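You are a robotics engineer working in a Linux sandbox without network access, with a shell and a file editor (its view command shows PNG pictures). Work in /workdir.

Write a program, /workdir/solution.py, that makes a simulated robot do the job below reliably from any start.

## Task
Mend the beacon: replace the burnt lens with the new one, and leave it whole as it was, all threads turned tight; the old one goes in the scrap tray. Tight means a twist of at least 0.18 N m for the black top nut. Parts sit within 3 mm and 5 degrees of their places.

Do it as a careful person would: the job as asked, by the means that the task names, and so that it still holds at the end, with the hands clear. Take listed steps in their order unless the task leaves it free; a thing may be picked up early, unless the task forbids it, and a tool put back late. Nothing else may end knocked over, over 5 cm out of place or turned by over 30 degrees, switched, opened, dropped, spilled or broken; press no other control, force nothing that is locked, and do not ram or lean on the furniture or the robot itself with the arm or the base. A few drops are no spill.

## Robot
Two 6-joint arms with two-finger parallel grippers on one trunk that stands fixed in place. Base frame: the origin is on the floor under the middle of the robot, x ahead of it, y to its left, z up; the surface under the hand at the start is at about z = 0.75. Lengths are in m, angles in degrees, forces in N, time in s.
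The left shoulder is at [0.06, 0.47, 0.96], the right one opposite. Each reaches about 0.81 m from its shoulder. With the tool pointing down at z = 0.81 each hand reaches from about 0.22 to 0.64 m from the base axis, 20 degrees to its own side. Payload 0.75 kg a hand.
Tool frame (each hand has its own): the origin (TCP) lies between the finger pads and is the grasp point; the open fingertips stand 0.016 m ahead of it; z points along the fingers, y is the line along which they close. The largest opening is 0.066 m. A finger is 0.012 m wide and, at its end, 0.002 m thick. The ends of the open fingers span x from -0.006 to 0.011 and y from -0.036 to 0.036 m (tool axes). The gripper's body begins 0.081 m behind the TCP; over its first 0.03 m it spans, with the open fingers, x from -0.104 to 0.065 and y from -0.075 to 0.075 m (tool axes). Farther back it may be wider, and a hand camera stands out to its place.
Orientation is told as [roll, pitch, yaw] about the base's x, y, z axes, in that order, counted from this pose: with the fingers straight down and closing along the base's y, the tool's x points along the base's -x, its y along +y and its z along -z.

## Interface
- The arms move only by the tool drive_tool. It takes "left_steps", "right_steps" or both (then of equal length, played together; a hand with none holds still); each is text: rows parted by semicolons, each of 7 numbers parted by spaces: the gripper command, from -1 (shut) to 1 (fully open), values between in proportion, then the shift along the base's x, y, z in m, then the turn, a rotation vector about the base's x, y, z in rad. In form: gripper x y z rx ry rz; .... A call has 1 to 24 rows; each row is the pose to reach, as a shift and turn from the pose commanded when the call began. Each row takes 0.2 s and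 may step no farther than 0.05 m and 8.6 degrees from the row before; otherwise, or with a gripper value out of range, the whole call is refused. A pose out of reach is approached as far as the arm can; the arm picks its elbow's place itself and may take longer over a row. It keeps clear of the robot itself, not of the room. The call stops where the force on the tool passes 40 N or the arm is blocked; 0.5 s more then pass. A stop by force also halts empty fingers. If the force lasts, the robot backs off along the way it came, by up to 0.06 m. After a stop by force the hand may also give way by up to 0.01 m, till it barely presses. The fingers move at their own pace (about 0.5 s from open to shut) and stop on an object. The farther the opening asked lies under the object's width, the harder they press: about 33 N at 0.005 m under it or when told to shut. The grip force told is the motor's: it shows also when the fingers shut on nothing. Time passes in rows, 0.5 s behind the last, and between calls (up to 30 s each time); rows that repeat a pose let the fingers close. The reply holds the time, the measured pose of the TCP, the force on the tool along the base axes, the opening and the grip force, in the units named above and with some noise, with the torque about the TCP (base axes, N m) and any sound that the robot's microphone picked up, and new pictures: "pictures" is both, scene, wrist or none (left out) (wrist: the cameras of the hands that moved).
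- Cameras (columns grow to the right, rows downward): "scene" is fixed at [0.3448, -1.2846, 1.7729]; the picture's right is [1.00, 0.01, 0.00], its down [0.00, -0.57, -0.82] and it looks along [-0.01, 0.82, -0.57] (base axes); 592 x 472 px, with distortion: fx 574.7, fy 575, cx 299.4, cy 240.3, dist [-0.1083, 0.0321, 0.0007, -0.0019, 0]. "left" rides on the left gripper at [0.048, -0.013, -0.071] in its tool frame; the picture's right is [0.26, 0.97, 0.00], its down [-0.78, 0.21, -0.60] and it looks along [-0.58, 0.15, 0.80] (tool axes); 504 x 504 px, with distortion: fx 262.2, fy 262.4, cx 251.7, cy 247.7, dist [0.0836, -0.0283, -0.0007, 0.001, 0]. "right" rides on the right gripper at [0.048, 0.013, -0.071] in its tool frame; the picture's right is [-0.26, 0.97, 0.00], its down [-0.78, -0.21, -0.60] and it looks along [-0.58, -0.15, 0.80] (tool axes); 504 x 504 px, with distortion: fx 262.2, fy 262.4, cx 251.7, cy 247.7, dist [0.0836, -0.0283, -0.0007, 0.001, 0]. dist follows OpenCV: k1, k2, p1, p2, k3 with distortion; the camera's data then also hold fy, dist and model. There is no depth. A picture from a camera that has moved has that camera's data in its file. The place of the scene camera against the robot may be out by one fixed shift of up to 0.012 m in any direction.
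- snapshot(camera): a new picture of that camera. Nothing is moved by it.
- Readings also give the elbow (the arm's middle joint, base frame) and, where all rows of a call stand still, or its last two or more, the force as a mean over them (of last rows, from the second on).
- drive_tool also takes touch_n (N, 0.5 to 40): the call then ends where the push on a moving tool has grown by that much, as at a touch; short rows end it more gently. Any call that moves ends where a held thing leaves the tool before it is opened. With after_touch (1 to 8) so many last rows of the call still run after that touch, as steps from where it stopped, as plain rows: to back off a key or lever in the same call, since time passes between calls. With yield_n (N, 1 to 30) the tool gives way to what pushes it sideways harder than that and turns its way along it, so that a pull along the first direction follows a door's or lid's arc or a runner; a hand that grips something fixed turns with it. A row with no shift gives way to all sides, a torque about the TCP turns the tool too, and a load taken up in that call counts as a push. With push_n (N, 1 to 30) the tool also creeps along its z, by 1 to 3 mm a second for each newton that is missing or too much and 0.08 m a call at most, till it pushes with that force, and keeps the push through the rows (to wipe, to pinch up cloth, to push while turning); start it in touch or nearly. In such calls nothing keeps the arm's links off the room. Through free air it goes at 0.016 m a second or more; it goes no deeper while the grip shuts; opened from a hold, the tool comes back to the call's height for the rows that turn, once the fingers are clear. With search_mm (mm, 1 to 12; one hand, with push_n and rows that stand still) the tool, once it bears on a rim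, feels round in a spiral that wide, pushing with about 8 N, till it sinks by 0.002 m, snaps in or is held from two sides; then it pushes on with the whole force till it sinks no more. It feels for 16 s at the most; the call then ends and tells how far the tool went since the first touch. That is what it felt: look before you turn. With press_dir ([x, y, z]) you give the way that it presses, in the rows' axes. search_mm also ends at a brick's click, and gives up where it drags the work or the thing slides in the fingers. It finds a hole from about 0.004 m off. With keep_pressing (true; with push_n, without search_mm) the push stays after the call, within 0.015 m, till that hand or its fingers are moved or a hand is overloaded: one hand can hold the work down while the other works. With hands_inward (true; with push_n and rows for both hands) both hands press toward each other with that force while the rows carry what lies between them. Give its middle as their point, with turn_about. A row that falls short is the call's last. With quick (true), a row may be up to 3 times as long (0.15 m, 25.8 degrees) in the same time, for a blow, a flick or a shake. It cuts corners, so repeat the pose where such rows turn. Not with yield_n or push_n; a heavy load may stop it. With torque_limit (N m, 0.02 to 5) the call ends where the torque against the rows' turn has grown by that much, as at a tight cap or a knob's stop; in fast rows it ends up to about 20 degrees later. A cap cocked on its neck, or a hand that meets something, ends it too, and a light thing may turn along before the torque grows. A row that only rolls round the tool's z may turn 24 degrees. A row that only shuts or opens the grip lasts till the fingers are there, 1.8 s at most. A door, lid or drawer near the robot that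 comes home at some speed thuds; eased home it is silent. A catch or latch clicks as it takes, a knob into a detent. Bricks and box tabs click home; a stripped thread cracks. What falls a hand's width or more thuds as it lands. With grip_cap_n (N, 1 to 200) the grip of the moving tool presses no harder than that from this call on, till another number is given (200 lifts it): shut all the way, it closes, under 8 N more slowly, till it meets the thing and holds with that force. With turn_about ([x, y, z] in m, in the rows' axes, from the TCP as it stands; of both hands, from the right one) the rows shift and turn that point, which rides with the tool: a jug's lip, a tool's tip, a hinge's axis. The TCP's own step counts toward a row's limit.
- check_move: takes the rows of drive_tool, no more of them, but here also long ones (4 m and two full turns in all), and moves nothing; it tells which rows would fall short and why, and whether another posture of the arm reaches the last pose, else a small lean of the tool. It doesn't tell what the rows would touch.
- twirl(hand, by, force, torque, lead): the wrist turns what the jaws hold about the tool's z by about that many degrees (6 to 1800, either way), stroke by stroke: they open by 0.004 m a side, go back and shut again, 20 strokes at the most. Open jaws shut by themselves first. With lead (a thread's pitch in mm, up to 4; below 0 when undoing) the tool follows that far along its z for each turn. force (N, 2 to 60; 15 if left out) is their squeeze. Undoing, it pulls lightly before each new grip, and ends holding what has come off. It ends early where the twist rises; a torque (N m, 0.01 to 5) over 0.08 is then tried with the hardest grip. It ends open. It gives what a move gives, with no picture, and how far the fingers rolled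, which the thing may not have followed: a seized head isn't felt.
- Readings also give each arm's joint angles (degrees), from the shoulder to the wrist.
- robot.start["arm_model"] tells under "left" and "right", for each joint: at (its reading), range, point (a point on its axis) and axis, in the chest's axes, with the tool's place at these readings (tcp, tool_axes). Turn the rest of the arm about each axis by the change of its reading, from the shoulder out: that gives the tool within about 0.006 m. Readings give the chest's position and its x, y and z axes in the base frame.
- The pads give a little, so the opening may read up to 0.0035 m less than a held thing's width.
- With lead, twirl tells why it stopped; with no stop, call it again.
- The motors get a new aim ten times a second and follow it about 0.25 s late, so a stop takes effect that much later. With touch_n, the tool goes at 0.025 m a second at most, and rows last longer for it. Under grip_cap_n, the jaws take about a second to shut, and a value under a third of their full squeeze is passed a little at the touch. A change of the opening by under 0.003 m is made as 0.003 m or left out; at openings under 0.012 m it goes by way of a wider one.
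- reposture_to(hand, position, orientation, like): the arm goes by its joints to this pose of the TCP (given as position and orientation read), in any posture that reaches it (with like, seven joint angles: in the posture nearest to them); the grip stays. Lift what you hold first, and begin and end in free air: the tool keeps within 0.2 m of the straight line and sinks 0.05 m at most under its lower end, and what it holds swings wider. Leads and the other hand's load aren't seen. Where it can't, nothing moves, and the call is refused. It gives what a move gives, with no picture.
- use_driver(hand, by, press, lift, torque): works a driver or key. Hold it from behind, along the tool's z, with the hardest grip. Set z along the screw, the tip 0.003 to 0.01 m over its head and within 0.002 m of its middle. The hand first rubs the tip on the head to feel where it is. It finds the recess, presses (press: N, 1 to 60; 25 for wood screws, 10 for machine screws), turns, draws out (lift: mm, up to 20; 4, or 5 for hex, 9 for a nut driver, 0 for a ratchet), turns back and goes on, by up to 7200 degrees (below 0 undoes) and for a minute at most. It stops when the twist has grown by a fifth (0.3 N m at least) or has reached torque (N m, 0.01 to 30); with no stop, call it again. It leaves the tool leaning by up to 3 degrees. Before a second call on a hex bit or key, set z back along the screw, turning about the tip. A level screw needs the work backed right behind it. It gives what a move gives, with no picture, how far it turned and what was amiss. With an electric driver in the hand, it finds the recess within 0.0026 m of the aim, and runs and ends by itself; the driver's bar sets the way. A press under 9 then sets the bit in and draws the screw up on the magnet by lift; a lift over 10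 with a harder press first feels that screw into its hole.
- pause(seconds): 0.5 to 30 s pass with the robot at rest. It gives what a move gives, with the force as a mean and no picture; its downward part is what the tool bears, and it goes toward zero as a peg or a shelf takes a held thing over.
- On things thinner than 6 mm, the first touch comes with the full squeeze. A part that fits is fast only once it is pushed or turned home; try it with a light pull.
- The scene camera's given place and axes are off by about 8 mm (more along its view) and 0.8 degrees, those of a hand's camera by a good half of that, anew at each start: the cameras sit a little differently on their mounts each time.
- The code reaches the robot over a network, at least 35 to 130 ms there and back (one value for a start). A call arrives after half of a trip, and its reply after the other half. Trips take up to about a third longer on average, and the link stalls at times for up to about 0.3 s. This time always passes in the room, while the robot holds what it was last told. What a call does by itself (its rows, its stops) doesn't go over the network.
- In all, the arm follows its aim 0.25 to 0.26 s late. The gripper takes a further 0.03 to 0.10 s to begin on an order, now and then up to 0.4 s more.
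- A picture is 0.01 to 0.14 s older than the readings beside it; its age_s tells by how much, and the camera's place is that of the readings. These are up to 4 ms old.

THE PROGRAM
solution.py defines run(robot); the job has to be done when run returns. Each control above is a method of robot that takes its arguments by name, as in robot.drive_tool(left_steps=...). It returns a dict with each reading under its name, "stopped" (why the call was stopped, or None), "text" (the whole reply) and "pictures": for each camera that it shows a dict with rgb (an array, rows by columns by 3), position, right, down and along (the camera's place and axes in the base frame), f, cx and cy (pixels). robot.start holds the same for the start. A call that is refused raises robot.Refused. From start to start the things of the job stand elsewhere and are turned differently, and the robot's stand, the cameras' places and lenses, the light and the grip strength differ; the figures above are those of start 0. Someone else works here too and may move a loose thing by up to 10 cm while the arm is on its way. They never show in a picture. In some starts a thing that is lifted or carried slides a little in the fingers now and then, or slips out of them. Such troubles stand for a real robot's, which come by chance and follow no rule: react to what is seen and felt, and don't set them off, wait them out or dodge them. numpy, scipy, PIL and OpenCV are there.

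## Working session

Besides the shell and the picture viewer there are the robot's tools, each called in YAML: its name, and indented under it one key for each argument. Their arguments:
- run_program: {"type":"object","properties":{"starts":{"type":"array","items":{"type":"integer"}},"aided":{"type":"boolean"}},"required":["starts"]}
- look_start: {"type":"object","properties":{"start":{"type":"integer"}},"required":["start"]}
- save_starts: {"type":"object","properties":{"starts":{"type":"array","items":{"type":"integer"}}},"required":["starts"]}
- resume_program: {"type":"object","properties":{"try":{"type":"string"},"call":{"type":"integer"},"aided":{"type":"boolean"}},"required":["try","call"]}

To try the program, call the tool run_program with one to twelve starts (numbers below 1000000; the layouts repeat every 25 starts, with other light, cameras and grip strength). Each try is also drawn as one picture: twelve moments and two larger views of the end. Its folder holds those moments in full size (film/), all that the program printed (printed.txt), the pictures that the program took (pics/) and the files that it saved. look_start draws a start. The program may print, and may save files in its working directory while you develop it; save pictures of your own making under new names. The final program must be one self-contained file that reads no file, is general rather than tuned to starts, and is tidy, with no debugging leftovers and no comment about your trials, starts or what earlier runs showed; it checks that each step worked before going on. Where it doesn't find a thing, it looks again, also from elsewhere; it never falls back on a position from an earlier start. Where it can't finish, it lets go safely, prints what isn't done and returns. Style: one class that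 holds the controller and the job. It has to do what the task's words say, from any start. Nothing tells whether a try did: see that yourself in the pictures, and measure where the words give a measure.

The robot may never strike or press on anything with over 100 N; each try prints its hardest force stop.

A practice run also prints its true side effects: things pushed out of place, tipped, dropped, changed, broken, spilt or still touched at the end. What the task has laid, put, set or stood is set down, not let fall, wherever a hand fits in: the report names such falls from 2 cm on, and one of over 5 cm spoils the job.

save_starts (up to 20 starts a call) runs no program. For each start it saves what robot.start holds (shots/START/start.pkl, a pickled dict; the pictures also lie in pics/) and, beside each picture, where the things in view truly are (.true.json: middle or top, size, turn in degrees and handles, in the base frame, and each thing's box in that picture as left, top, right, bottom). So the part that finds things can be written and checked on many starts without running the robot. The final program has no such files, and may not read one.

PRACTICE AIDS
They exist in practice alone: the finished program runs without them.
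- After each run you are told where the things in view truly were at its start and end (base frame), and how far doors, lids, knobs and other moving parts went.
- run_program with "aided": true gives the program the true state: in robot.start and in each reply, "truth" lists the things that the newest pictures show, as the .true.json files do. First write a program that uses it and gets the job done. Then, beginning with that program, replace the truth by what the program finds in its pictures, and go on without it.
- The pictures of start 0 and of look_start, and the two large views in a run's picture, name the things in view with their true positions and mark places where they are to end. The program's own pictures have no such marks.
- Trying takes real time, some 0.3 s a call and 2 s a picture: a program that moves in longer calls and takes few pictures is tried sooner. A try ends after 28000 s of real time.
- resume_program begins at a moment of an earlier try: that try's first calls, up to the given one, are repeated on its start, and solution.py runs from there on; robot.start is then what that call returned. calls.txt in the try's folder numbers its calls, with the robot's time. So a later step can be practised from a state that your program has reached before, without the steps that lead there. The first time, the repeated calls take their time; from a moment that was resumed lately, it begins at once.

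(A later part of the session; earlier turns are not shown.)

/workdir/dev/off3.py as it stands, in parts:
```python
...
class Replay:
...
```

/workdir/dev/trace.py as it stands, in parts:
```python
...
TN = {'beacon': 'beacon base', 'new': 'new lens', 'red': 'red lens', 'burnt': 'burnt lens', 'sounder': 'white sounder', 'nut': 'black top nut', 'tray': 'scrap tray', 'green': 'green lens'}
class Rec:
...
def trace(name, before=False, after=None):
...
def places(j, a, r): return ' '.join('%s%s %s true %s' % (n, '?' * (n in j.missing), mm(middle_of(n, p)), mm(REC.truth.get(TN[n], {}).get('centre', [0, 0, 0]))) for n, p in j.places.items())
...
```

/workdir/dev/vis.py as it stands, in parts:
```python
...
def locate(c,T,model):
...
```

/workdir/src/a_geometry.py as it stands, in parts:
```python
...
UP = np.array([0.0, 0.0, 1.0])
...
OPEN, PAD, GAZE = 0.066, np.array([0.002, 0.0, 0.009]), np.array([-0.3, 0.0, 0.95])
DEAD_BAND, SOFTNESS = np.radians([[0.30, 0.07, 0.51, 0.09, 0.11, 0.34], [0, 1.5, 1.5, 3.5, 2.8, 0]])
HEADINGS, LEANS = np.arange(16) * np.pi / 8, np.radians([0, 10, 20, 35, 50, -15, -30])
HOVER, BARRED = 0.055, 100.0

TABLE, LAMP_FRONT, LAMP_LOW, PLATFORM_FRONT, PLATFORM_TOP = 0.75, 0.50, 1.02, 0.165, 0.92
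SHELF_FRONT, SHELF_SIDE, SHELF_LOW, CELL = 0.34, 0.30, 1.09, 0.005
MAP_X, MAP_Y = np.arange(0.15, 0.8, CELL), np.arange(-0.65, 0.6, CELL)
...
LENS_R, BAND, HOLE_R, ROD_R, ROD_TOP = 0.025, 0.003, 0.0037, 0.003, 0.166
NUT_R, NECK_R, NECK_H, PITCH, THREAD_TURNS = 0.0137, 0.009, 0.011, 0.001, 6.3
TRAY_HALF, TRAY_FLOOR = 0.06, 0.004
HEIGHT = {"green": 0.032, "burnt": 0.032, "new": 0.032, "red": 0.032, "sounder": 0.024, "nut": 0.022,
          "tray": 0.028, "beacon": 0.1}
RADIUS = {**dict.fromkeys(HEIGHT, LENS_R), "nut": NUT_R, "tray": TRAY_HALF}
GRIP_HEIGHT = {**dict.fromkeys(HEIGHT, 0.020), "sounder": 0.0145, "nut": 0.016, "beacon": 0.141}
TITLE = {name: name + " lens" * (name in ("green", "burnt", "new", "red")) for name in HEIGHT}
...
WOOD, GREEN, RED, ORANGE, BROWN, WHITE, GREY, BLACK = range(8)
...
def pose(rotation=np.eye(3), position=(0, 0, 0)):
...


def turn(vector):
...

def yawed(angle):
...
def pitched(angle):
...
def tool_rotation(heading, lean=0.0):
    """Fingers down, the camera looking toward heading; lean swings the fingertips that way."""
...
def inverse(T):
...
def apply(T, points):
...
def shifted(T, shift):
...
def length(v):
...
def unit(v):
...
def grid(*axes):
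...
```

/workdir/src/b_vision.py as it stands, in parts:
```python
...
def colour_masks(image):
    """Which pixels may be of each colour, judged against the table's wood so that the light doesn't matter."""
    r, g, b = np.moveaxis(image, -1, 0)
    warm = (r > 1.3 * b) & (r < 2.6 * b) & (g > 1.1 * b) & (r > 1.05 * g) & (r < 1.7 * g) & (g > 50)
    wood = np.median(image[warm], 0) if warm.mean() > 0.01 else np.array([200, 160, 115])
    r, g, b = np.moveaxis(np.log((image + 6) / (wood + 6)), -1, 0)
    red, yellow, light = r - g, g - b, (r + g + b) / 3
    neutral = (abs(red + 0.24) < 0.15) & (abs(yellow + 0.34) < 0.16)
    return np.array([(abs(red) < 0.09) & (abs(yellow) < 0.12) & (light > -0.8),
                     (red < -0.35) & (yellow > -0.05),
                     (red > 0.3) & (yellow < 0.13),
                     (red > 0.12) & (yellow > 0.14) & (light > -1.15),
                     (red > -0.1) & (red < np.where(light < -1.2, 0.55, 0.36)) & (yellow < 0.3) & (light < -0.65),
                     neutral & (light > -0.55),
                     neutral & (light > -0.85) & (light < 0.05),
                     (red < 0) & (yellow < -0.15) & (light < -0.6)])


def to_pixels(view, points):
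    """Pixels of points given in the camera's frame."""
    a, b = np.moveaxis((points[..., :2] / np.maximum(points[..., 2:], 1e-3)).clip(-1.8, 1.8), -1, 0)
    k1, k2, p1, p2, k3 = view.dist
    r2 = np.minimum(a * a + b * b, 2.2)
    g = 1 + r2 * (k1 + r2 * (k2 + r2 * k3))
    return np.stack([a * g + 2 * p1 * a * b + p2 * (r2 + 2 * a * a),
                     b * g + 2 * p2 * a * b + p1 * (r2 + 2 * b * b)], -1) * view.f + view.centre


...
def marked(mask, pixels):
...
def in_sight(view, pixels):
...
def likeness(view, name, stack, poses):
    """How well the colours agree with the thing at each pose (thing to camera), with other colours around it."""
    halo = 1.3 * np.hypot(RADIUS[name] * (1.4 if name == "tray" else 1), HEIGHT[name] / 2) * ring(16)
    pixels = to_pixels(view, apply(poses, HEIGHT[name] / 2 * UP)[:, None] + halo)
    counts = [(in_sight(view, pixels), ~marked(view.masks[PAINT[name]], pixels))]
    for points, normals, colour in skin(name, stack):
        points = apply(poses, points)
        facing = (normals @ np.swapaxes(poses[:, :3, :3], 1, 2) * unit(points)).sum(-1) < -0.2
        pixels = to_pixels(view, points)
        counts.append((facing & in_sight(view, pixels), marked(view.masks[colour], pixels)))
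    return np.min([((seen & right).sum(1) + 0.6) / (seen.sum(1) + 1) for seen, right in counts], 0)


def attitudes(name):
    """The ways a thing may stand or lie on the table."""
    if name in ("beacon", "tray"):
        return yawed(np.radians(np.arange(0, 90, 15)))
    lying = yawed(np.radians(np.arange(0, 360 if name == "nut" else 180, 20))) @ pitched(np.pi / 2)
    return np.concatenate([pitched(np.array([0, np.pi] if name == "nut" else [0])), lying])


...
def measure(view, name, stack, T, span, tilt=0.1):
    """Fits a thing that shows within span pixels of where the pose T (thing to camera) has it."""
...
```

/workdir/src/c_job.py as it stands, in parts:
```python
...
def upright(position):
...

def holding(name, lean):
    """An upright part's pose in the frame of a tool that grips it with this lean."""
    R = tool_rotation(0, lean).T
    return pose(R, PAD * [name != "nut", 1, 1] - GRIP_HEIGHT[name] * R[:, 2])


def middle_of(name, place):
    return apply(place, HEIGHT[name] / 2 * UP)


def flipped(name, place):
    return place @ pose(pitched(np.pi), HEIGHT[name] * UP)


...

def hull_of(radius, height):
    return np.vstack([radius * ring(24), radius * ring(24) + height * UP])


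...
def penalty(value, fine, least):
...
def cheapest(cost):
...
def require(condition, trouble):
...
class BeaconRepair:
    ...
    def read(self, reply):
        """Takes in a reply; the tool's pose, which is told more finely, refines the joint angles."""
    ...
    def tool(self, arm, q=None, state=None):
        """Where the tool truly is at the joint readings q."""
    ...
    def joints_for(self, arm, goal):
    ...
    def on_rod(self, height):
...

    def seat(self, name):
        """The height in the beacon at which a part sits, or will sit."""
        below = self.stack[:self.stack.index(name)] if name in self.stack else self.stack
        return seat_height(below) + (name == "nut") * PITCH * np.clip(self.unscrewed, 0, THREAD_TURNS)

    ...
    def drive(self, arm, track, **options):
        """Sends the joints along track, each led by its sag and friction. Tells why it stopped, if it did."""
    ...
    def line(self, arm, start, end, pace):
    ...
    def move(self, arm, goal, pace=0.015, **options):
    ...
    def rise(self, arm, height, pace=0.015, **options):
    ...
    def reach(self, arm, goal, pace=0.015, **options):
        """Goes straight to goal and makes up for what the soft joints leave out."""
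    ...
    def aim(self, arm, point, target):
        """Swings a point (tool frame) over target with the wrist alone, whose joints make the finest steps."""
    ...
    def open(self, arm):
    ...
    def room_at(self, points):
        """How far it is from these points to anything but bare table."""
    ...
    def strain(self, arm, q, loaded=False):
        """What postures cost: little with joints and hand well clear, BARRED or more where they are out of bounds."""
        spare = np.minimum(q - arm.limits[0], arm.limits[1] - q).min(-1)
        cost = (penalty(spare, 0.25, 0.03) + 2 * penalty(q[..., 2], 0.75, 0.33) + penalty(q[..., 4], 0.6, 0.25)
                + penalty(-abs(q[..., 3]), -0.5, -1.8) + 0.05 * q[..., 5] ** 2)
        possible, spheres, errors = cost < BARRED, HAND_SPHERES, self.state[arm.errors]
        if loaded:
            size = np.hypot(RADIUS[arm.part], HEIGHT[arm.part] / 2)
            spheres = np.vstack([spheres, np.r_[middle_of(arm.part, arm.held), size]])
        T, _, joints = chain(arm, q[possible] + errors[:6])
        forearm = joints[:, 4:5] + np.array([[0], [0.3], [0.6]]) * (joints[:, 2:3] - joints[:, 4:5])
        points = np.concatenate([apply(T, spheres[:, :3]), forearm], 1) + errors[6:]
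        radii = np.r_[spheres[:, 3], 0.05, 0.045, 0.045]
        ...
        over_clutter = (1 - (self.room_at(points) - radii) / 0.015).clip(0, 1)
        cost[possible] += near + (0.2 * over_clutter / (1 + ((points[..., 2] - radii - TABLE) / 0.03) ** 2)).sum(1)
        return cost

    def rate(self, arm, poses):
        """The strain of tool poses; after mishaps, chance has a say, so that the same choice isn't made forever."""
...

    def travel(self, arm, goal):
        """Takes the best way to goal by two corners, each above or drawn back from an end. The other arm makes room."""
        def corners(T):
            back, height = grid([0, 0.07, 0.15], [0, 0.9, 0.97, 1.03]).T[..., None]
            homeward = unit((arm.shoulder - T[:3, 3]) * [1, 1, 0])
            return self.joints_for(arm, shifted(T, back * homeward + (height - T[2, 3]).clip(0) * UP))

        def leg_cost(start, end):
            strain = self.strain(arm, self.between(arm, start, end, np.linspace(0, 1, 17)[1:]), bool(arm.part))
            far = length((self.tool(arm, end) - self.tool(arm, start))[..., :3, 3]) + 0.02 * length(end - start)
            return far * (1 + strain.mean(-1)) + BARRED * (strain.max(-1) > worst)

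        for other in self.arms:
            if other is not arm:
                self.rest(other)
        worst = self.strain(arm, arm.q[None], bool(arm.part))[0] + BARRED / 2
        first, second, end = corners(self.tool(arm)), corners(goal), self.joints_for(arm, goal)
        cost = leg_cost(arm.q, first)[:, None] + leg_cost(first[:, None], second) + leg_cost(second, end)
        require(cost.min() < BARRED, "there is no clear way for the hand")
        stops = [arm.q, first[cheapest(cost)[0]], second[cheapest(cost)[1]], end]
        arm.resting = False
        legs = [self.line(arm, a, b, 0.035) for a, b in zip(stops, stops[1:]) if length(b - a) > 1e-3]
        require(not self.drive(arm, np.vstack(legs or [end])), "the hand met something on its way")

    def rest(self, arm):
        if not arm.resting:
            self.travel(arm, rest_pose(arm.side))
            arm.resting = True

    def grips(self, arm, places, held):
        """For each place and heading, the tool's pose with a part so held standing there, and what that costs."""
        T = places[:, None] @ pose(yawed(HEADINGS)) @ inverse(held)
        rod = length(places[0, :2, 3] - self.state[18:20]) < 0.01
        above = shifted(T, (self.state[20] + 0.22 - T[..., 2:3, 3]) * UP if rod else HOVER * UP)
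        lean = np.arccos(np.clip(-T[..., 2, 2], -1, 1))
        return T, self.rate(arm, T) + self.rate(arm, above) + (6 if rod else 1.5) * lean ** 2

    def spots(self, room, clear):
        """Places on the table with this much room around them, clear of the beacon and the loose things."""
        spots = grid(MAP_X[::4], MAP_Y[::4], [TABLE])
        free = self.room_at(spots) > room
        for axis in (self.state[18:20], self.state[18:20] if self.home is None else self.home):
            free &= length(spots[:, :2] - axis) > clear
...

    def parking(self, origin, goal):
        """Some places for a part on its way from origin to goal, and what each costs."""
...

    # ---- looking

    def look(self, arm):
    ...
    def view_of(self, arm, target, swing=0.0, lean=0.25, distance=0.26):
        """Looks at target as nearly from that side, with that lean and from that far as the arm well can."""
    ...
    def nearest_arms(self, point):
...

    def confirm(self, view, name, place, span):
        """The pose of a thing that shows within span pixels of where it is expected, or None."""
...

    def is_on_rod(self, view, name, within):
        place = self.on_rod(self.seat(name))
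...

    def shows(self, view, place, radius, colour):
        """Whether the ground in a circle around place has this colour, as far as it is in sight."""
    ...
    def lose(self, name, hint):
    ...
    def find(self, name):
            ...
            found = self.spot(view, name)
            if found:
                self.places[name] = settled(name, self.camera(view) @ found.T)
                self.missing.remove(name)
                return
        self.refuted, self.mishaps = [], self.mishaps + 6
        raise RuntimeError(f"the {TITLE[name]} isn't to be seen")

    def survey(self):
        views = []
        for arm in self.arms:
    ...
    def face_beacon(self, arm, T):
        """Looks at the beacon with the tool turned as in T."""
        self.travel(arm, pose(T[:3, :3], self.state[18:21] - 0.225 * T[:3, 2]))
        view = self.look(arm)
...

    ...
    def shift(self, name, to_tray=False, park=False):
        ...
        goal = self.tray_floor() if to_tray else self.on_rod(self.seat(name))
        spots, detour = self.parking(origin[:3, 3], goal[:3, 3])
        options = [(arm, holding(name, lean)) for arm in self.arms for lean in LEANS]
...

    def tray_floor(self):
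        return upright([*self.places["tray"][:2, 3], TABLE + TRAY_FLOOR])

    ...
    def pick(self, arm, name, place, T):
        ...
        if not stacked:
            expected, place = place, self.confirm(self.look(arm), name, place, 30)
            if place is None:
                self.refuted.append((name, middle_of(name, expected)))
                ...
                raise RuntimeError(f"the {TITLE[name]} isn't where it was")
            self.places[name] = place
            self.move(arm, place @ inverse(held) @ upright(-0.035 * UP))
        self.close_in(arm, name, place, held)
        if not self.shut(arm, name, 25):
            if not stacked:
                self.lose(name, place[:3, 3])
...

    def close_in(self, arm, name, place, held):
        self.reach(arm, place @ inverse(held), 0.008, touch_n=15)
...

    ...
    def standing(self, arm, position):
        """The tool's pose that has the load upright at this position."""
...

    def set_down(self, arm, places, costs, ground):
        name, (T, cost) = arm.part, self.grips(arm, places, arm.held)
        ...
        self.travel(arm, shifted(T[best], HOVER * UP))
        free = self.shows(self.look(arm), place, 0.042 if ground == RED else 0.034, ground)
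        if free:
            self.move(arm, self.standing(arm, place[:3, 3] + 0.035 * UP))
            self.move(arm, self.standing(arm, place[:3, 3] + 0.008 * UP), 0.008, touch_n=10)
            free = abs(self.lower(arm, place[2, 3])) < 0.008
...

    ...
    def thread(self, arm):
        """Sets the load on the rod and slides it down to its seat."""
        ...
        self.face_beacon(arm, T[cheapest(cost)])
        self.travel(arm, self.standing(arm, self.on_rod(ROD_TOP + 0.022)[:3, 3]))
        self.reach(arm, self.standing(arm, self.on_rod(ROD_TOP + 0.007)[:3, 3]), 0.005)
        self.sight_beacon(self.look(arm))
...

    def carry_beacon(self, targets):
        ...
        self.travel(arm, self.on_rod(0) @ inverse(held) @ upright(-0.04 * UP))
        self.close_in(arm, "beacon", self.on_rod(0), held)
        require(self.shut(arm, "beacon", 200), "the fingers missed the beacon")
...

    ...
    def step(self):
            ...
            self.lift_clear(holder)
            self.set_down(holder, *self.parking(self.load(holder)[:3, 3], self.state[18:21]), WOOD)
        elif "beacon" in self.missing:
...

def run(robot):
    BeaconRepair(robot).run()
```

```bash
cd /workdir && cat > dev/sub.py <<'E'
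A,B,C='/workdir/src/a_geometry.py','/workdir/src/b_vision.py','/workdir/src/c_job.py'
def sub(f,a,b):
    s=open(f).read(); assert s.count(a)==1,(f,s.count(a),a); open(f,'w').write(s.replace(a,b))
def between(f,a,b,new):
    "replace from the start of a up to (not including) b"
    s=open(f).read(); assert s.count(a)==1,(s.count(a),a); i=s.index(a); k=s.index(b,i+1); open(f,'w').write(s[:i]+new+s[k:])
E
python - <<'E'
exec(open('/workdir/dev/sub.py').read())
sub(A,'0.0137, 0.009, 0.011','0.0135, 0.009, 0.011')
sub(A,'''HEADINGS, LEANS = np.arange(16) * np.pi / 8, np.radians([0, 10, 20, 35, 50, -15, -30])
''','''HEADINGS, LEANS = np.arange(16) * np.pi / 8, np.radians([0, 10, 20, 35, 50, -15, -30])
RIGHTING_LEANS = np.radians([70, 90, 110, 125, 140, 180, -160, -130, -110, -90, -70, -55, -40])
''')
between(B,'''    return np.array([(abs(red) < 0.09)''','''def to_pixels''','''    sooty = (abs(red + 0.1) < 0.3) & (yellow < 0.2) & (light < -0.85)
    return np.array([(abs(red) < 0.09) & (abs(yellow) < 0.12) & (light > -0.8),
                     (red < -0.35) & (yellow > -0.05),
                     (red > 0.3) & (yellow < np.where(red > 0.55, 0.3, 0.13)),
                     (red > 0.12) & (red < 0.55) & (yellow > 0.14) & (light > -1.15),
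                     (red > 0.1) & (red < np.where(light < -1.2, 0.6, 0.36)) & (yellow < 0.3) & (light < -0.65),
                     neutral & (light > -0.55),
                     neutral & (light > -0.85) & (light < 0.05),
                     sooty | (red < 0) & (yellow < -0.15) & (light < -0.6)])


''')
sub(B,'''.sum(-1) < -0.2
''','''.sum(-1)
''')
sub(B,'''        counts.append((facing & in_sight(view, pixels), marked(view.masks[colour], pixels)))''',
'''        seen = in_sight(view, pixels) & (facing < (-0.5 if colour == BLACK else -0.2))
        counts.append((seen, marked(view.masks[colour], pixels)))''')
sub(B,'''def attitudes(name):''','''def attitudes(name, step=20):''')
sub(B,'''360 if name == "nut" else 180, 20)''','''360 if name == "nut" else 180, step)''')

between(C,'def holding(name, lean):','def middle_of','''def holding(name, lean):
    """A part's pose in the frame of a tool that grips it with this lean against its axis."""
    R, height = tool_rotation(0, lean).T, GRIP_HEIGHT[name] if np.cos(lean) > -0.5 else HEIGHT[name] / 2
    return pose(R, PAD * [name != "nut", 1, 1] - height * R[:, 2])


''')
between(C,'def flipped(name, place):','def hull_of','''def centred(name, rotation, middle):
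    return pose(rotation, middle - HEIGHT[name] / 2 * rotation[..., 2])


def flipped(name, place):
    return place @ pose(pitched(np.pi), HEIGHT[name] * UP)


def aligned(rotation, axis):
    """The rotation, tilted a little so that its z lies along axis."""
    return turn(np.cross(rotation[:3, 2], axis)) @ rotation[:3, :3]


def settled(name, place):
    """A measured pose, less the tilt that is only noise. Of the parts, only the nut has a top and a bottom."""
    if place[2, 2] < -0.3 and name != "nut":
        place = flipped(name, place)
    axis = place[:3, 2]
    true = np.sign(axis[2]) * UP if abs(axis[2]) > 0.993 else unit(axis * [1, 1, 0]) if abs(axis[2]) < 0.2 else axis
    return centred(name, aligned(place, true), middle_of(name, place))


''')
sub(C,'''        cost[possible] += near + (0.2 * over_clutter / (1 + ((points[..., 2] - radii - TABLE) / 0.03) ** 2)).sum(1)
''','''        low = ((TABLE + 0.07 + radii - points[..., 2]) / 0.04).clip(0, 1) ** 2
        cost[possible] += near + (over_clutter * low) @ (0.15 + 300 * radii)
''')
between(C,'''    def travel(self, arm, goal):''','''    def rest(self''','''    def travel(self, arm, goal):
        """Takes the best way to goal by two corners, each above or drawn back from an end. The other arm makes room."""
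        def corners(T, scatter):
            back, height = grid([0, 0.07, 0.15], [0, 0.9, 0.97, 1.03]).T[..., None]
            homeward = unit(np.array([0, 0.2 * arm.side, T[2, 3]]) - T[:3, 3])
            shift = back * homeward + (height - T[2, 3]).clip(0) * UP
            return self.joints_for(arm, shifted(T, shift + self.random.normal(0, scatter, shift.shape)))

        def leg_cost(start, end):
            strain = self.strain(arm, self.between(arm, start, end, np.linspace(0, 1, 17)[1:]), bool(arm.part))
            far = length((self.tool(arm, end) - self.tool(arm, start))[..., :3, 3]) + 0.02 * length(end - start)
            return far * (1 + strain.mean(-1)) + BARRED * (strain.max(-1) > worst)

        for other in self.arms:
            if other is not arm:
                self.rest(other)
        worst = self.strain(arm, arm.q[None], bool(arm.part))[0] + BARRED / 2
        end, least, stops = self.joints_for(arm, goal), BARRED, None
        for scatter in (0, 0.02, 0.04, 0.04, 0.07, 0.07, 0.1, 0.1):
            first, second = corners(self.tool(arm), scatter), corners(goal, scatter)
            cost = leg_cost(arm.q, first)[:, None] + leg_cost(first[:, None], second) + leg_cost(second, end)
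            if cost.min() < least:
                least, stops = cost.min(), [arm.q, first[cheapest(cost)[0]], second[cheapest(cost)[1]], end]
            if least < 1 + 10 * scatter:
                break
        require(stops, "there is no clear way for the hand")
        arm.resting = False
        legs = [self.line(arm, a, b, 0.035) for a, b in zip(stops, stops[1:]) if length(b - a) > 1e-3]
        require(not self.drive(arm, np.vstack(legs or [end])), "the hand met something on its way")

''')
between(C,'''    def grips(self, arm, places, held):''','''    def spots(self''','''    def grips(self, arm, places, held):
        """For each place and heading, the tool's pose with a part so held standing there, and what that costs."""
        T = places[:, None] @ pose(yawed(HEADINGS)) @ inverse(held)
        lean = np.arccos(np.clip(-T[..., 2, 2], -1, 1))
        cost, steep = np.full(lean.shape, BARRED), T[lean < 1]
        if self.at_rod(places[0]):
            ways, weight = [shifted(steep, (self.on_rod(CLEAR) - places[0])[2, 3] * UP), self.facing_beacon(steep)], 6
        else:
            ways, weight = [shifted(steep, HOVER * UP), steep @ upright(-HOVER * UP)], 1.5
        cost[lean < 1] = self.rate(arm, np.array([steep, *ways])).sum(0)
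        return T, cost + weight * lean ** 2

''')
between(C,'''    def parking(self, origin, goal):''','''    # ---- looking''','''    def parking(self, name, origin, goal):
        """Some places where a part may stand or lie on its way from origin to goal, and what each costs."""
        spots = self.spots(0.04, 0.125)
        cost = 3 * (length(spots - origin) + length(spots - goal)) + penalty(self.room_at(spots), 0.07, 0.04)
        order = np.argsort(cost)
        keep = np.r_[order[:30], order[30::max(1, len(order) // 40)]]
        lying = centred(name, yawed(HEADINGS[::2]) @ pitched(np.pi / 2), spots[keep[::4], None] + RADIUS[name] * UP)
        return np.vstack([upright(spots[keep]), *lying]), np.r_[cost[keep], np.repeat(cost[keep[::4]] + 3, 8)]

''')
sub(A,'HOVER, BARRED = 0.055, 100.0','HOVER, CLEAR, BARRED = 0.055, 0.188, 100.0')
sub(C,'''    def seat(self, name):''','''    def at_rod(self, place):
        return length(place[:2, 3] - self.state[18:20]) < 0.02

    def facing_beacon(self, T):
        return pose(T[..., :3, :3], self.state[18:21] - 0.225 * T[..., :3, 2])

    def seat(self, name):''')
sub(C,'self.travel(arm, pose(T[:3, :3], self.state[18:21] - 0.225 * T[:3, 2]))','self.travel(arm, self.facing_beacon(T))')
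between(C,'''    def confirm(self''','''    def is_on_rod''','''    def locate(self, view, name, seen, expected):
        """The pose that a fit stands for. The outlines of the nut and the tray tell little of distance and tilt."""
        eye, place = self.camera(view)[:3, 3], settled(name, self.camera(view) @ seen.T)
        rotation, middle = place[:3, :3], middle_of(name, place)
        height = max(middle[2], TABLE + HEIGHT[name] / 2 - 0.003)
        if name in ("nut", "tray"):
            rotation = aligned(place, UP) if name == "tray" else expected[:3, :3]
            height = middle_of(name, expected)[2]
        return centred(name, rotation, eye + (middle - eye) * (height - eye[2]) / (middle[2] - eye[2]))

    def confirm(self, view, name, place, span):
        """The pose of a thing that shows within span pixels of where it is expected, or None."""
        seen = measure(view, name, self.stack, inverse(self.camera(view)) @ place, span)
        if seen.score > 0.6 and likeness(view, name, self.stack, seen.T[None])[0] > 0.45:
            return self.locate(view, name, seen, place)
        return None

    def study_nut(self, middle):
        """One outline fits two attitudes of the nut, so it is looked at from two sides. Tells its pose, or None."""
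        views = [self.view_of(self.nearest_arms(middle)[0], middle, swing, 0.55, 0.17) for swing in (-0.8, 0.8)]
        cameras, rotations = np.array([self.camera(view) for view in views]), attitudes("nut", 10)
        fits = [[measure(view, "nut", [], inverse(camera) @ centred("nut", R, middle), 24, tilt=1e-3)
                 for view, camera in zip(views, cameras)] for R in rotations]
        scores = np.array([[seen.score for seen in pair] for pair in fits]).prod(1)
        rays = unit(middle_of("nut", cameras @ [seen.T for seen in fits[scores.argmax()]]) - cameras[:, :3, 3])
        across = np.eye(3) - rays[:, :, None] * rays[:, None]
        middle = middle + np.linalg.solve(across.sum(0) + 0.03 * np.eye(3),
                                          np.einsum("kij,kj->i", across, cameras[:, :3, 3] - middle))
        middle[2] = max(middle[2], TABLE + 0.011 + 0.0025 * (scores.argmax() > 1))
        return centred("nut", rotations[scores.argmax()], middle) if scores.max() > 0.45 else None

''')
between(C,'''            if found:
                self.places[name] = settled(name, self.camera(view) @ found.T)''','''        self.refuted, self.mishaps''','''            if found:
                place = self.locate(view, name, found, self.places[name])
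                self.places[name] = self.study_nut(middle_of(name, place)) if name == "nut" else place
                if self.places[name] is not None:
                    self.missing.remove(name)
                    return
                self.refuted.append((name, middle_of(name, place)))
                self.lose(name, hint)
''')
sub(C,'''                self.places[name] = settled(name, self.camera(view) @ found.T)
                self.missing.remove(name)
        self.surveyed''','''                self.places[name] = self.locate(view, name, found, self.places[name])
                self.missing.remove(name)
        self.surveyed''')
between(C,'''        spots, detour = self.parking(origin[:3, 3], goal[:3, 3])''','''    def tray_floor''','''        spots, detour = self.parking(name, origin[:3, 3], goal[:3, 3])
        leans = LEANS if origin[2, 2] > 0.9 else np.r_[LEANS, RIGHTING_LEANS]
        options = [(arm, holding(name, lean)) for arm in self.arms for lean in leans]
        takes = [self.grips(arm, origins, held) for arm, held in options]
        put = np.array([self.grips(arm, goal[None], held)[1].min() for arm, held in options])
        stop = np.array([self.grips(arm, spots, held)[1].min(1) for arm, held in options])
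        relay = np.full(len(options), np.inf)
        for _ in range(3):
            onward = detour + 2 + (stop + np.minimum(put, relay)[:, None]).min(0)
            relay = (stop + onward).min(1)
        costs = np.array([put + BARRED * park, relay]) + [cost.min() for _, cost in takes]
        require(costs.min() < BARRED, f"no grip serves to move the {TITLE[name]}")
        park, best = cheapest(costs)
        arm, (T, cost) = options[best][0], takes[best]
        self.pick(arm, name, origins[cheapest(cost)[0]], T[cheapest(cost)])
        if park:
            self.set_down(arm, spots, onward, WOOD)
        elif to_tray:
            self.set_down(arm, goal[None], np.zeros(1), RED)
        else:
            self.thread(arm)

''')
sub(C,'''            expected, place = place, self.confirm(self.look(arm), name, place, 30)
''','''            expected, place = place, self.confirm(self.look(arm), name, place, 30)
''')
sub(C,'''            self.places[name] = place
            self.move(arm, place @ inverse(held) @ upright(-0.035 * UP))
        self.close_in(arm, name, place, held)''','''            self.places[name] = place
            place = place if place[:3, 2] @ expected[:3, 2] > 0 else flipped(name, place)
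            place = pose(aligned(expected, place[:3, 2]), place[:3, 3])
            self.move(arm, place @ inverse(held) @ upright(-0.035 * UP))
        self.close_in(arm, place @ inverse(held))''')
between(C,'''    def close_in(self''','''    def set_down''','''    def close_in(self, arm, goal):
        self.reach(arm, goal, 0.008, touch_n=15)
        self.aim(arm, PAD, apply(goal, PAD))

    def lift_clear(self, arm):
        load = self.load(arm)
        height = self.state[20] + CLEAR if self.at_rod(load) else max(TABLE + HOVER, load[2, 3] + 0.02)
        if height > load[2, 3]:
            require(not self.rise(arm, height - load[2, 3], 0.01), f"the {TITLE[arm.part]} is caught")
        self.look(arm)

    def bearing(self, arm, place, above):
        """The tool's pose that has the load over this place, with its axis as there."""
        return pose(aligned(self.load(arm), place[:3, 2]), place[:3, 3] + above * UP) @ inverse(arm.held)

''')
sub(C,'self.shows(self.look(arm), place, 0.042','self.shows(self.look(arm), upright([*middle_of(name, place)[:2], TABLE]), 0.042')
sub(C,'self.standing(arm, place[:3, 3] + 0.035 * UP)','self.bearing(arm, place, 0.035)')
sub(C,'self.standing(arm, place[:3, 3] + 0.008 * UP)','self.bearing(arm, place, 0.008)')
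sub(C,'self.standing(arm, self.on_rod(ROD_TOP + 0.022)[:3, 3])','self.bearing(arm, self.on_rod(0), CLEAR)')
sub(C,'self.standing(arm, self.on_rod(ROD_TOP + 0.007)[:3, 3])','self.bearing(arm, self.on_rod(0), ROD_TOP + 0.007)')
sub(C,'self.close_in(arm, "beacon", self.on_rod(0), held)','self.close_in(arm, self.on_rod(0) @ inverse(held))')
sub(C,'*self.parking(self.load(holder)[:3, 3], self.state[18:21])','*self.parking(holder.part, self.load(holder)[:3, 3], self.state[18:21])')
sub(C,'''        free = self.shows(self.look(arm), upright([*middle_of(name, place)[:2], TABLE]), 0.042 if ground == RED else 0.034, ground)''',
'''        spot = upright([*middle_of(name, place)[:2], TABLE])
        free = self.shows(self.look(arm), spot, 0.042 if ground == RED else 0.034, ground)''')
s=open('/workdir/dev/trace.py').read()
s=s.replace("def run(robot):\n    global REC\n    REC = Rec(robot); j = BeaconRepair(REC)\n    try: j.run()","""trace('study_nut', True, lambda j, a, r: 'axis %s true %s' % (None if r is None else 100 * r[:3, 2], REC.truth.get(TN['nut'])))
exec(open('/workdir/dev/mode.py').read()) if False else None
def run(robot):
    global REC
    REC = Rec(robot); j = BeaconRepair(REC)
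    try: MODE(j)""").replace("exec(open('/workdir/dev/mode.py').read()) if False else None\n","")
open('/workdir/dev/trace.py','w').write(s)
E
cat > build.sh <<'E'
#!/bin/sh
# build.sh final | build.sh [mode]   (modes: dev/mode_*.py)
cd /workdir
cat src/a_geometry.py > solution.py; printf '\n\n' >> solution.py; cat src/b_vision.py src/c_job.py >> solution.py
[ "$1" = final ] || cat dev/trace.py dev/mode_${1:-full}.py >> solution.py
python -m py_compile solution.py && awk 'length>120{print FILENAME": "FNR": "length}' src/*.py
E
echo 'def MODE(j): j.run()' > dev/mode_full.py
echo 'def MODE(j): j.survey()' > dev/mode_survey.py
./build.sh survey
```

```text
(no output)
```

```bash
cd /workdir && python - <<'E'
exec(open('/workdir/dev/sub.py').read())
sub(C,'''            ways, weight = [shifted(steep, (self.on_rod(CLEAR) - places[0])[2, 3] * UP), self.facing_beacon(steep)], 6
''','''            lift = self.state[20] + CLEAR + 0.03 - steep[:, 2:3, 3]
            ways, weight = [shifted(steep, lift * UP), self.facing_beacon(steep)], 6
''')
E
cat > /tmp/mk.py <<'E'
exec(open('/workdir/dev/off3.py').read())
L={}
for s in range(25):
    d={}
    for f in glob.glob(f'shots/{s}/pics/*.true.json'):
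        x=json.load(open(f))
        for t in (x if isinstance(x,list) else x.get('things',x)): d.setdefault(t['name'],t)
    L[s]=d
    dish=d.get('steel parts dish',{}).get('centre')
    print(s,dish,[(k[:6],d[k]['centre'],d[k]['tilt']) if k in d else None for k in ('beacon base','new lens','scrap tray')])
pickle.dump(L,open('dev/layouts.pkl','wb'))
E
python /tmp/mk.py
```

```text
0 [0.64, 0.235, 0.771] [('beacon', [0.427, -0.008, 0.833], 0), ('new le', [0.496, 0.155, 0.766], 0), ('scrap ', [0.437, -0.159, 0.764], 0)]
1 [0.59, 0.135, 0.771] [('beacon', [0.357, 0.035, 0.863], 0), ('new le', [0.357, 0.044, 0.766], 0), ('scrap ', [0.354, -0.247, 0.764], 0)]
2 [0.49, 0.335, 0.771] [('beacon', [0.29, 0.099, 0.833], 0), ('new le', [0.272, 0.286, 0.766], 0), ('scrap ', [0.257, -0.097, 0.764], 0)]
3 [0.59, 0.235, 0.771] [('beacon', [0.36, 0.066, 0.833], 0), ('new le', [0.343, 0.194, 0.766], 0), ('scrap ', [0.405, -0.218, 0.764], 0)]
4 [0.59, 0.285, 0.771] [('beacon', [0.407, 0.04, 0.833], 0), ('new le', [0.451, 0.211, 0.766], 0), ('scrap ', [0.357, -0.153, 0.764], 0)]
5 None [('beacon', [0.406, 0.008, 0.833], 0), ('new le', [0.447, 0.194, 0.766], 0), ('scrap ', [0.475, -0.215, 0.764], 0)]
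6 [0.49, 0.185, 0.771] [('beacon', [0.266, -0.065, 0.833], 0), ('new le', [0.24, 0.113, 0.766], 0), ('scrap ', [0.311, -0.254, 0.764], 0)]
7 [0.64, 0.135, 0.771] [('beacon', [0.501, -0.085, 0.833], 0), ('new le', [0.508, 0.026, 0.766], 0), ('scrap ', [0.415, -0.324, 0.764], 0)]
8 [0.54, 0.135, 0.771] [('beacon', [0.319, -0.093, 0.833], 0), ('new le', [0.401, -0.003, 0.766], 0), ('scrap ', [0.353, -0.313, 0.764], 0)]
9 [0.54, 0.335, 0.771] [('beacon', [0.289, 0.106, 0.833], 0), ('new le', [0.33, 0.205, 0.766], 0), ('scrap ', [0.355, -0.117, 0.764], 0)]
10 [0.54, 0.235, 0.771] [('beacon', [0.348, 0.157, 0.863], 0), ('new le', [0.351, 0.169, 0.766], 0), ('scrap ', [0.357, -0.109, 0.764], 0)]
11 [0.49, 0.285, 0.771] [('beacon', [0.285, 0.153, 0.833], 0), ('new le', [0.391, 0.222, 0.766], 0), ('scrap ', [0.295, -0.069, 0.764], 0)]
12 [0.54, 0.285, 0.771] [('beacon', [0.39, 0.182, 0.863], 0), ('new le', [0.388, 0.175, 0.766], 0), ('scrap ', [0.348, -0.009, 0.764], 0)]
13 [0.54, 0.235, 0.771] [('beacon', [0.307, 0.008, 0.833], 0), ('new le', [0.304, 0.188, 0.766], 0), ('scrap ', [0.342, -0.147, 0.764], 0)]
14 [0.49, 0.185, 0.771] [('beacon', [0.287, 0.132, 0.833], 0), ('new le', [0.632, 0.113, 0.768], 1), ('scrap ', [0.286, -0.061, 0.764], 0)]
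15 None [('beacon', [0.395, 0.24, 0.833], 0), ('new le', [0.608, 0.184, 0.77], 9), None]
16 [0.64, 0.185, 0.771] [('beacon', [0.439, -0.078, 0.833], 0), ('new le', [0.44, 0.02, 0.766], 0), ('scrap ', [0.454, -0.249, 0.764], 0)]
17 [0.54, 0.185, 0.771] [('beacon', [0.337, -0.041, 0.833], 0), ('new le', [0.375, 0.135, 0.766], 0), ('scrap ', [0.372, -0.242, 0.764], 0)]
18 [0.49, 0.285, 0.771] [('beacon', [0.382, 0.096, 0.833], 0), ('new le', [0.508, 0.253, 0.789], 90), ('scrap ', [0.323, -0.173, 0.764], 0)]
19 [0.59, 0.185, 0.771] [('beacon', [0.407, 0.132, 0.833], 0), ('new le', [0.307, 0.034, 0.766], 180), ('scrap ', [0.419, -0.108, 0.764], 0)]
20 [0.49, 0.185, 0.771] [('beacon', [0.355, 0.028, 0.833], 0), ('new le', [0.366, 0.124, 0.766], 0), ('scrap ', [0.282, -0.232, 0.764], 0)]
21 None [('beacon', [0.404, 0.084, 0.833], 0), ('new le', [0.494, 0.208, 0.766], 0), ('scrap ', [0.442, -0.111, 0.764], 0)]
22 [0.49, 0.185, 0.771] [('beacon', [0.267, 0.067, 0.833], 0), ('new le', [0.302, 0.142, 0.766], 0), ('scrap ', [0.258, -0.131, 0.764], 0)]
23 [0.64, 0.285, 0.771] [('beacon', [0.488, 0.125, 0.833], 0), ('new le', [0.472, 0.218, 0.766], 0), ('scrap ', [0.386, -0.149, 0.764], 0)]
24 None [('beacon', [0.439, 0.135, 0.833], 0), ('new le', [0.443, 0.295, 0.766], 0), ('scrap ', [0.369, -0.084, 0.764], 0)]
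```

```bash
cd /workdir && cat > dev/mkstatic.py <<'E'
exec(open('/workdir/dev/off3.py').read())
L=pickle.load(open('dev/layouts.pkl','rb'))
ref={}
for s,d in L.items():
    if 'steel parts dish' in d:
        for k,t in d.items():
            if 'centre' in t and k not in('hard drive','case screw'): ref.setdefault(k,[]).append(np.array(t['centre'])-d['steel parts dish']['centre'])
ref={k:np.mean(v,0) for k,v in ref.items() if len(v)>1 and np.std(v,0).max()<.003}
dish={}
for s,d in L.items():
    c=[np.array(d[k]['centre'])-ref[k] for k in ref if k in d]
    dish[s]=np.median(c,0)[:2] if c else None
print({s:(None if v is None else tuple(v.round(2))) for s,v in dish.items()})
acc=np.zeros((len(MAP_X),len(MAP_Y)))
for run in ['022_start2','023_start0','023_start1','023_start3','023_start8','023_start9','023_start14','023_start15','023_start18']:
    j=Replay(run).j; s=int(run.split('start')[1]); k=np.round((np.array([.565,.235])-dish[s])/CELL).astype(int)
    acc+=ndimage.shift((j.votes>0)*1.0,k,order=0)
pickle.dump((dish,acc>=3),open('dev/static.pkl','wb'))
cv2.imwrite('v/m.jpg',cv2.resize((acc*28).astype(np.uint8)[::-1,::-1],None,fx=4,fy=4,interpolation=0))
E
python dev/mkstatic.py
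```

```text
{0: (np.float64(0.64), np.float64(0.24)), 1: (np.float64(0.59), np.float64(0.14)), 2: (np.float64(0.49), np.float64(0.34)), 3: (np.float64(0.59), np.float64(0.24)), 4: (np.float64(0.59), np.float64(0.28)), 5: None, 6: (np.float64(0.49), np.float64(0.19)), 7: (np.float64(0.64), np.float64(0.14)), 8: (np.float64(0.54), np.float64(0.14)), 9: (np.float64(0.54), np.float64(0.34)), 10: (np.float64(0.54), np.float64(0.24)), 11: (np.float64(0.49), np.float64(0.29)), 12: (np.float64(0.54), np.float64(0.28)), 13: (np.float64(0.54), np.float64(0.24)), 14: (np.float64(0.49), np.float64(0.18)), 15: None, 16: (np.float64(0.64), np.float64(0.19)), 17: (np.float64(0.54), np.float64(0.19)), 18: (np.float64(0.49), np.float64(0.29)), 19: (np.float64(0.59), np.float64(0.18)), 20: (np.float64(0.49), np.float64(0.18)), 21: None, 22: (np.float64(0.49), np.float64(0.18)), 23: (np.float64(0.64), np.float64(0.28)), 24: (np.float64(0.59), np.float64(0.34))}Traceback (most recent call last):
  File "/workdir/dev/mkstatic.py", line 16, in <module>
    j=Replay(run).j; s=int(run.split('start')[1]); k=np.round((np.array([.565,.235])-dish[s])/CELL).astype(int)
                                                               ~~~~~~~~~~~~~~~~~~~~~^~~~~~~~
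TypeError: unsupported operand type(s) for -: 'float' and 'NoneType'
```

View /workdir/v/m.jpg

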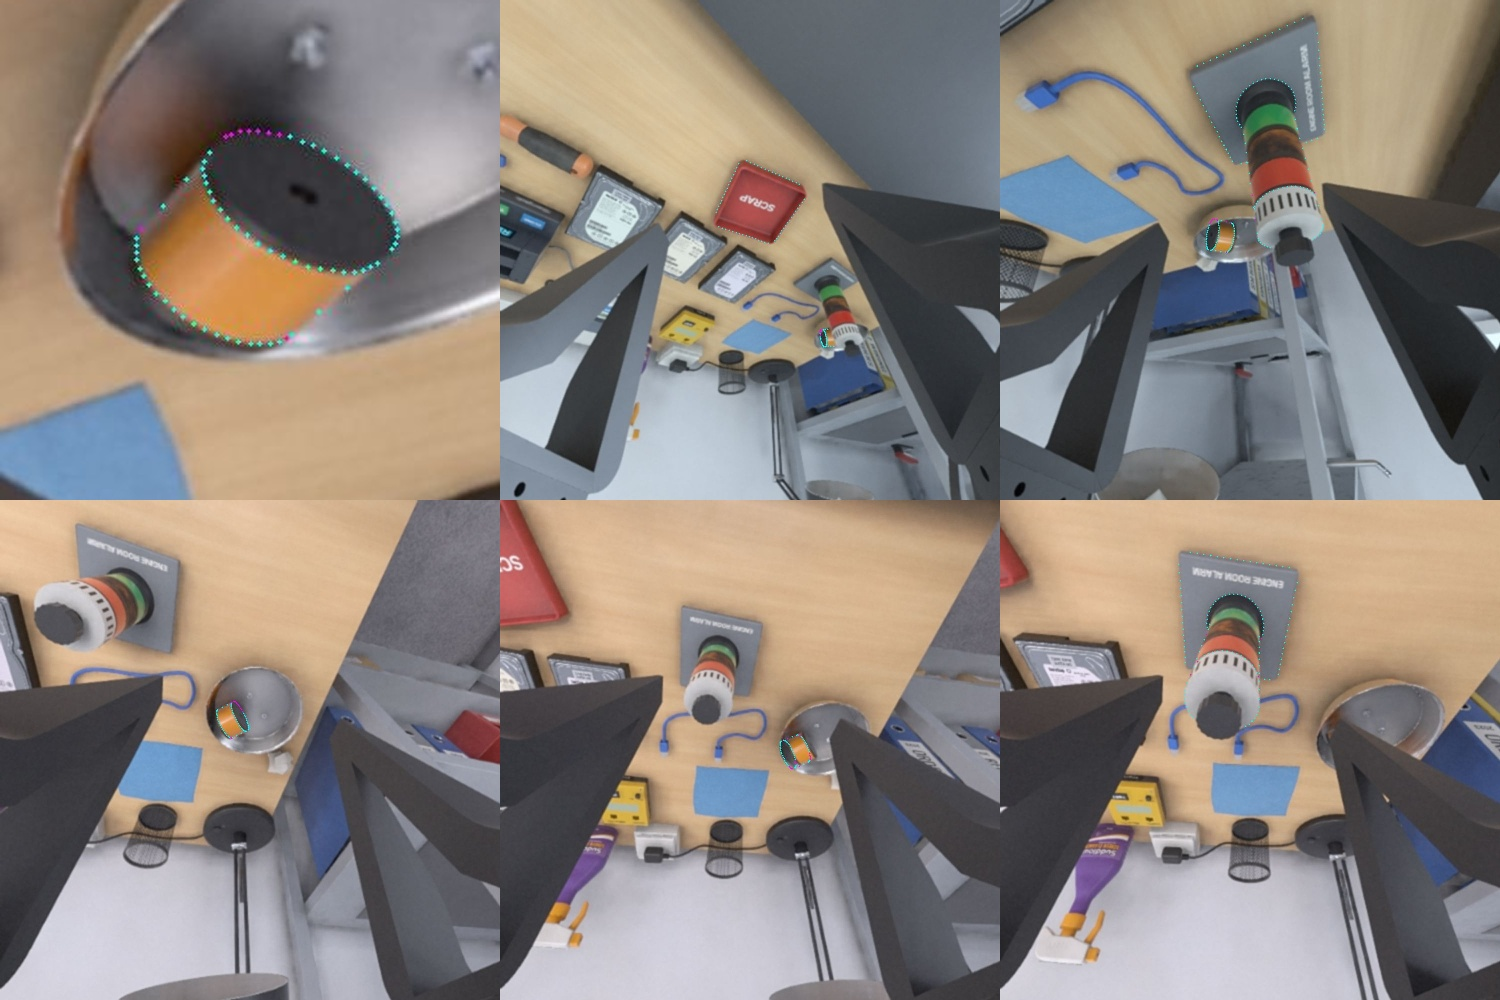

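```bash
cd /workdir && sed -i "s/^print({s.*/dish.update({5:np.array([.64,.235]),15:np.array([.64,.285]),21:np.array([.64,.285])})/; s/fx=4,fy=4/fx=3,fy=3/" dev/mkstatic.py && python dev/mkstatic.py && grep -h "dish" runs/021_start105/dev.txt runs/021_start115/dev.txt | head -2 | cut -c1-200
```

```text
(no output)
```

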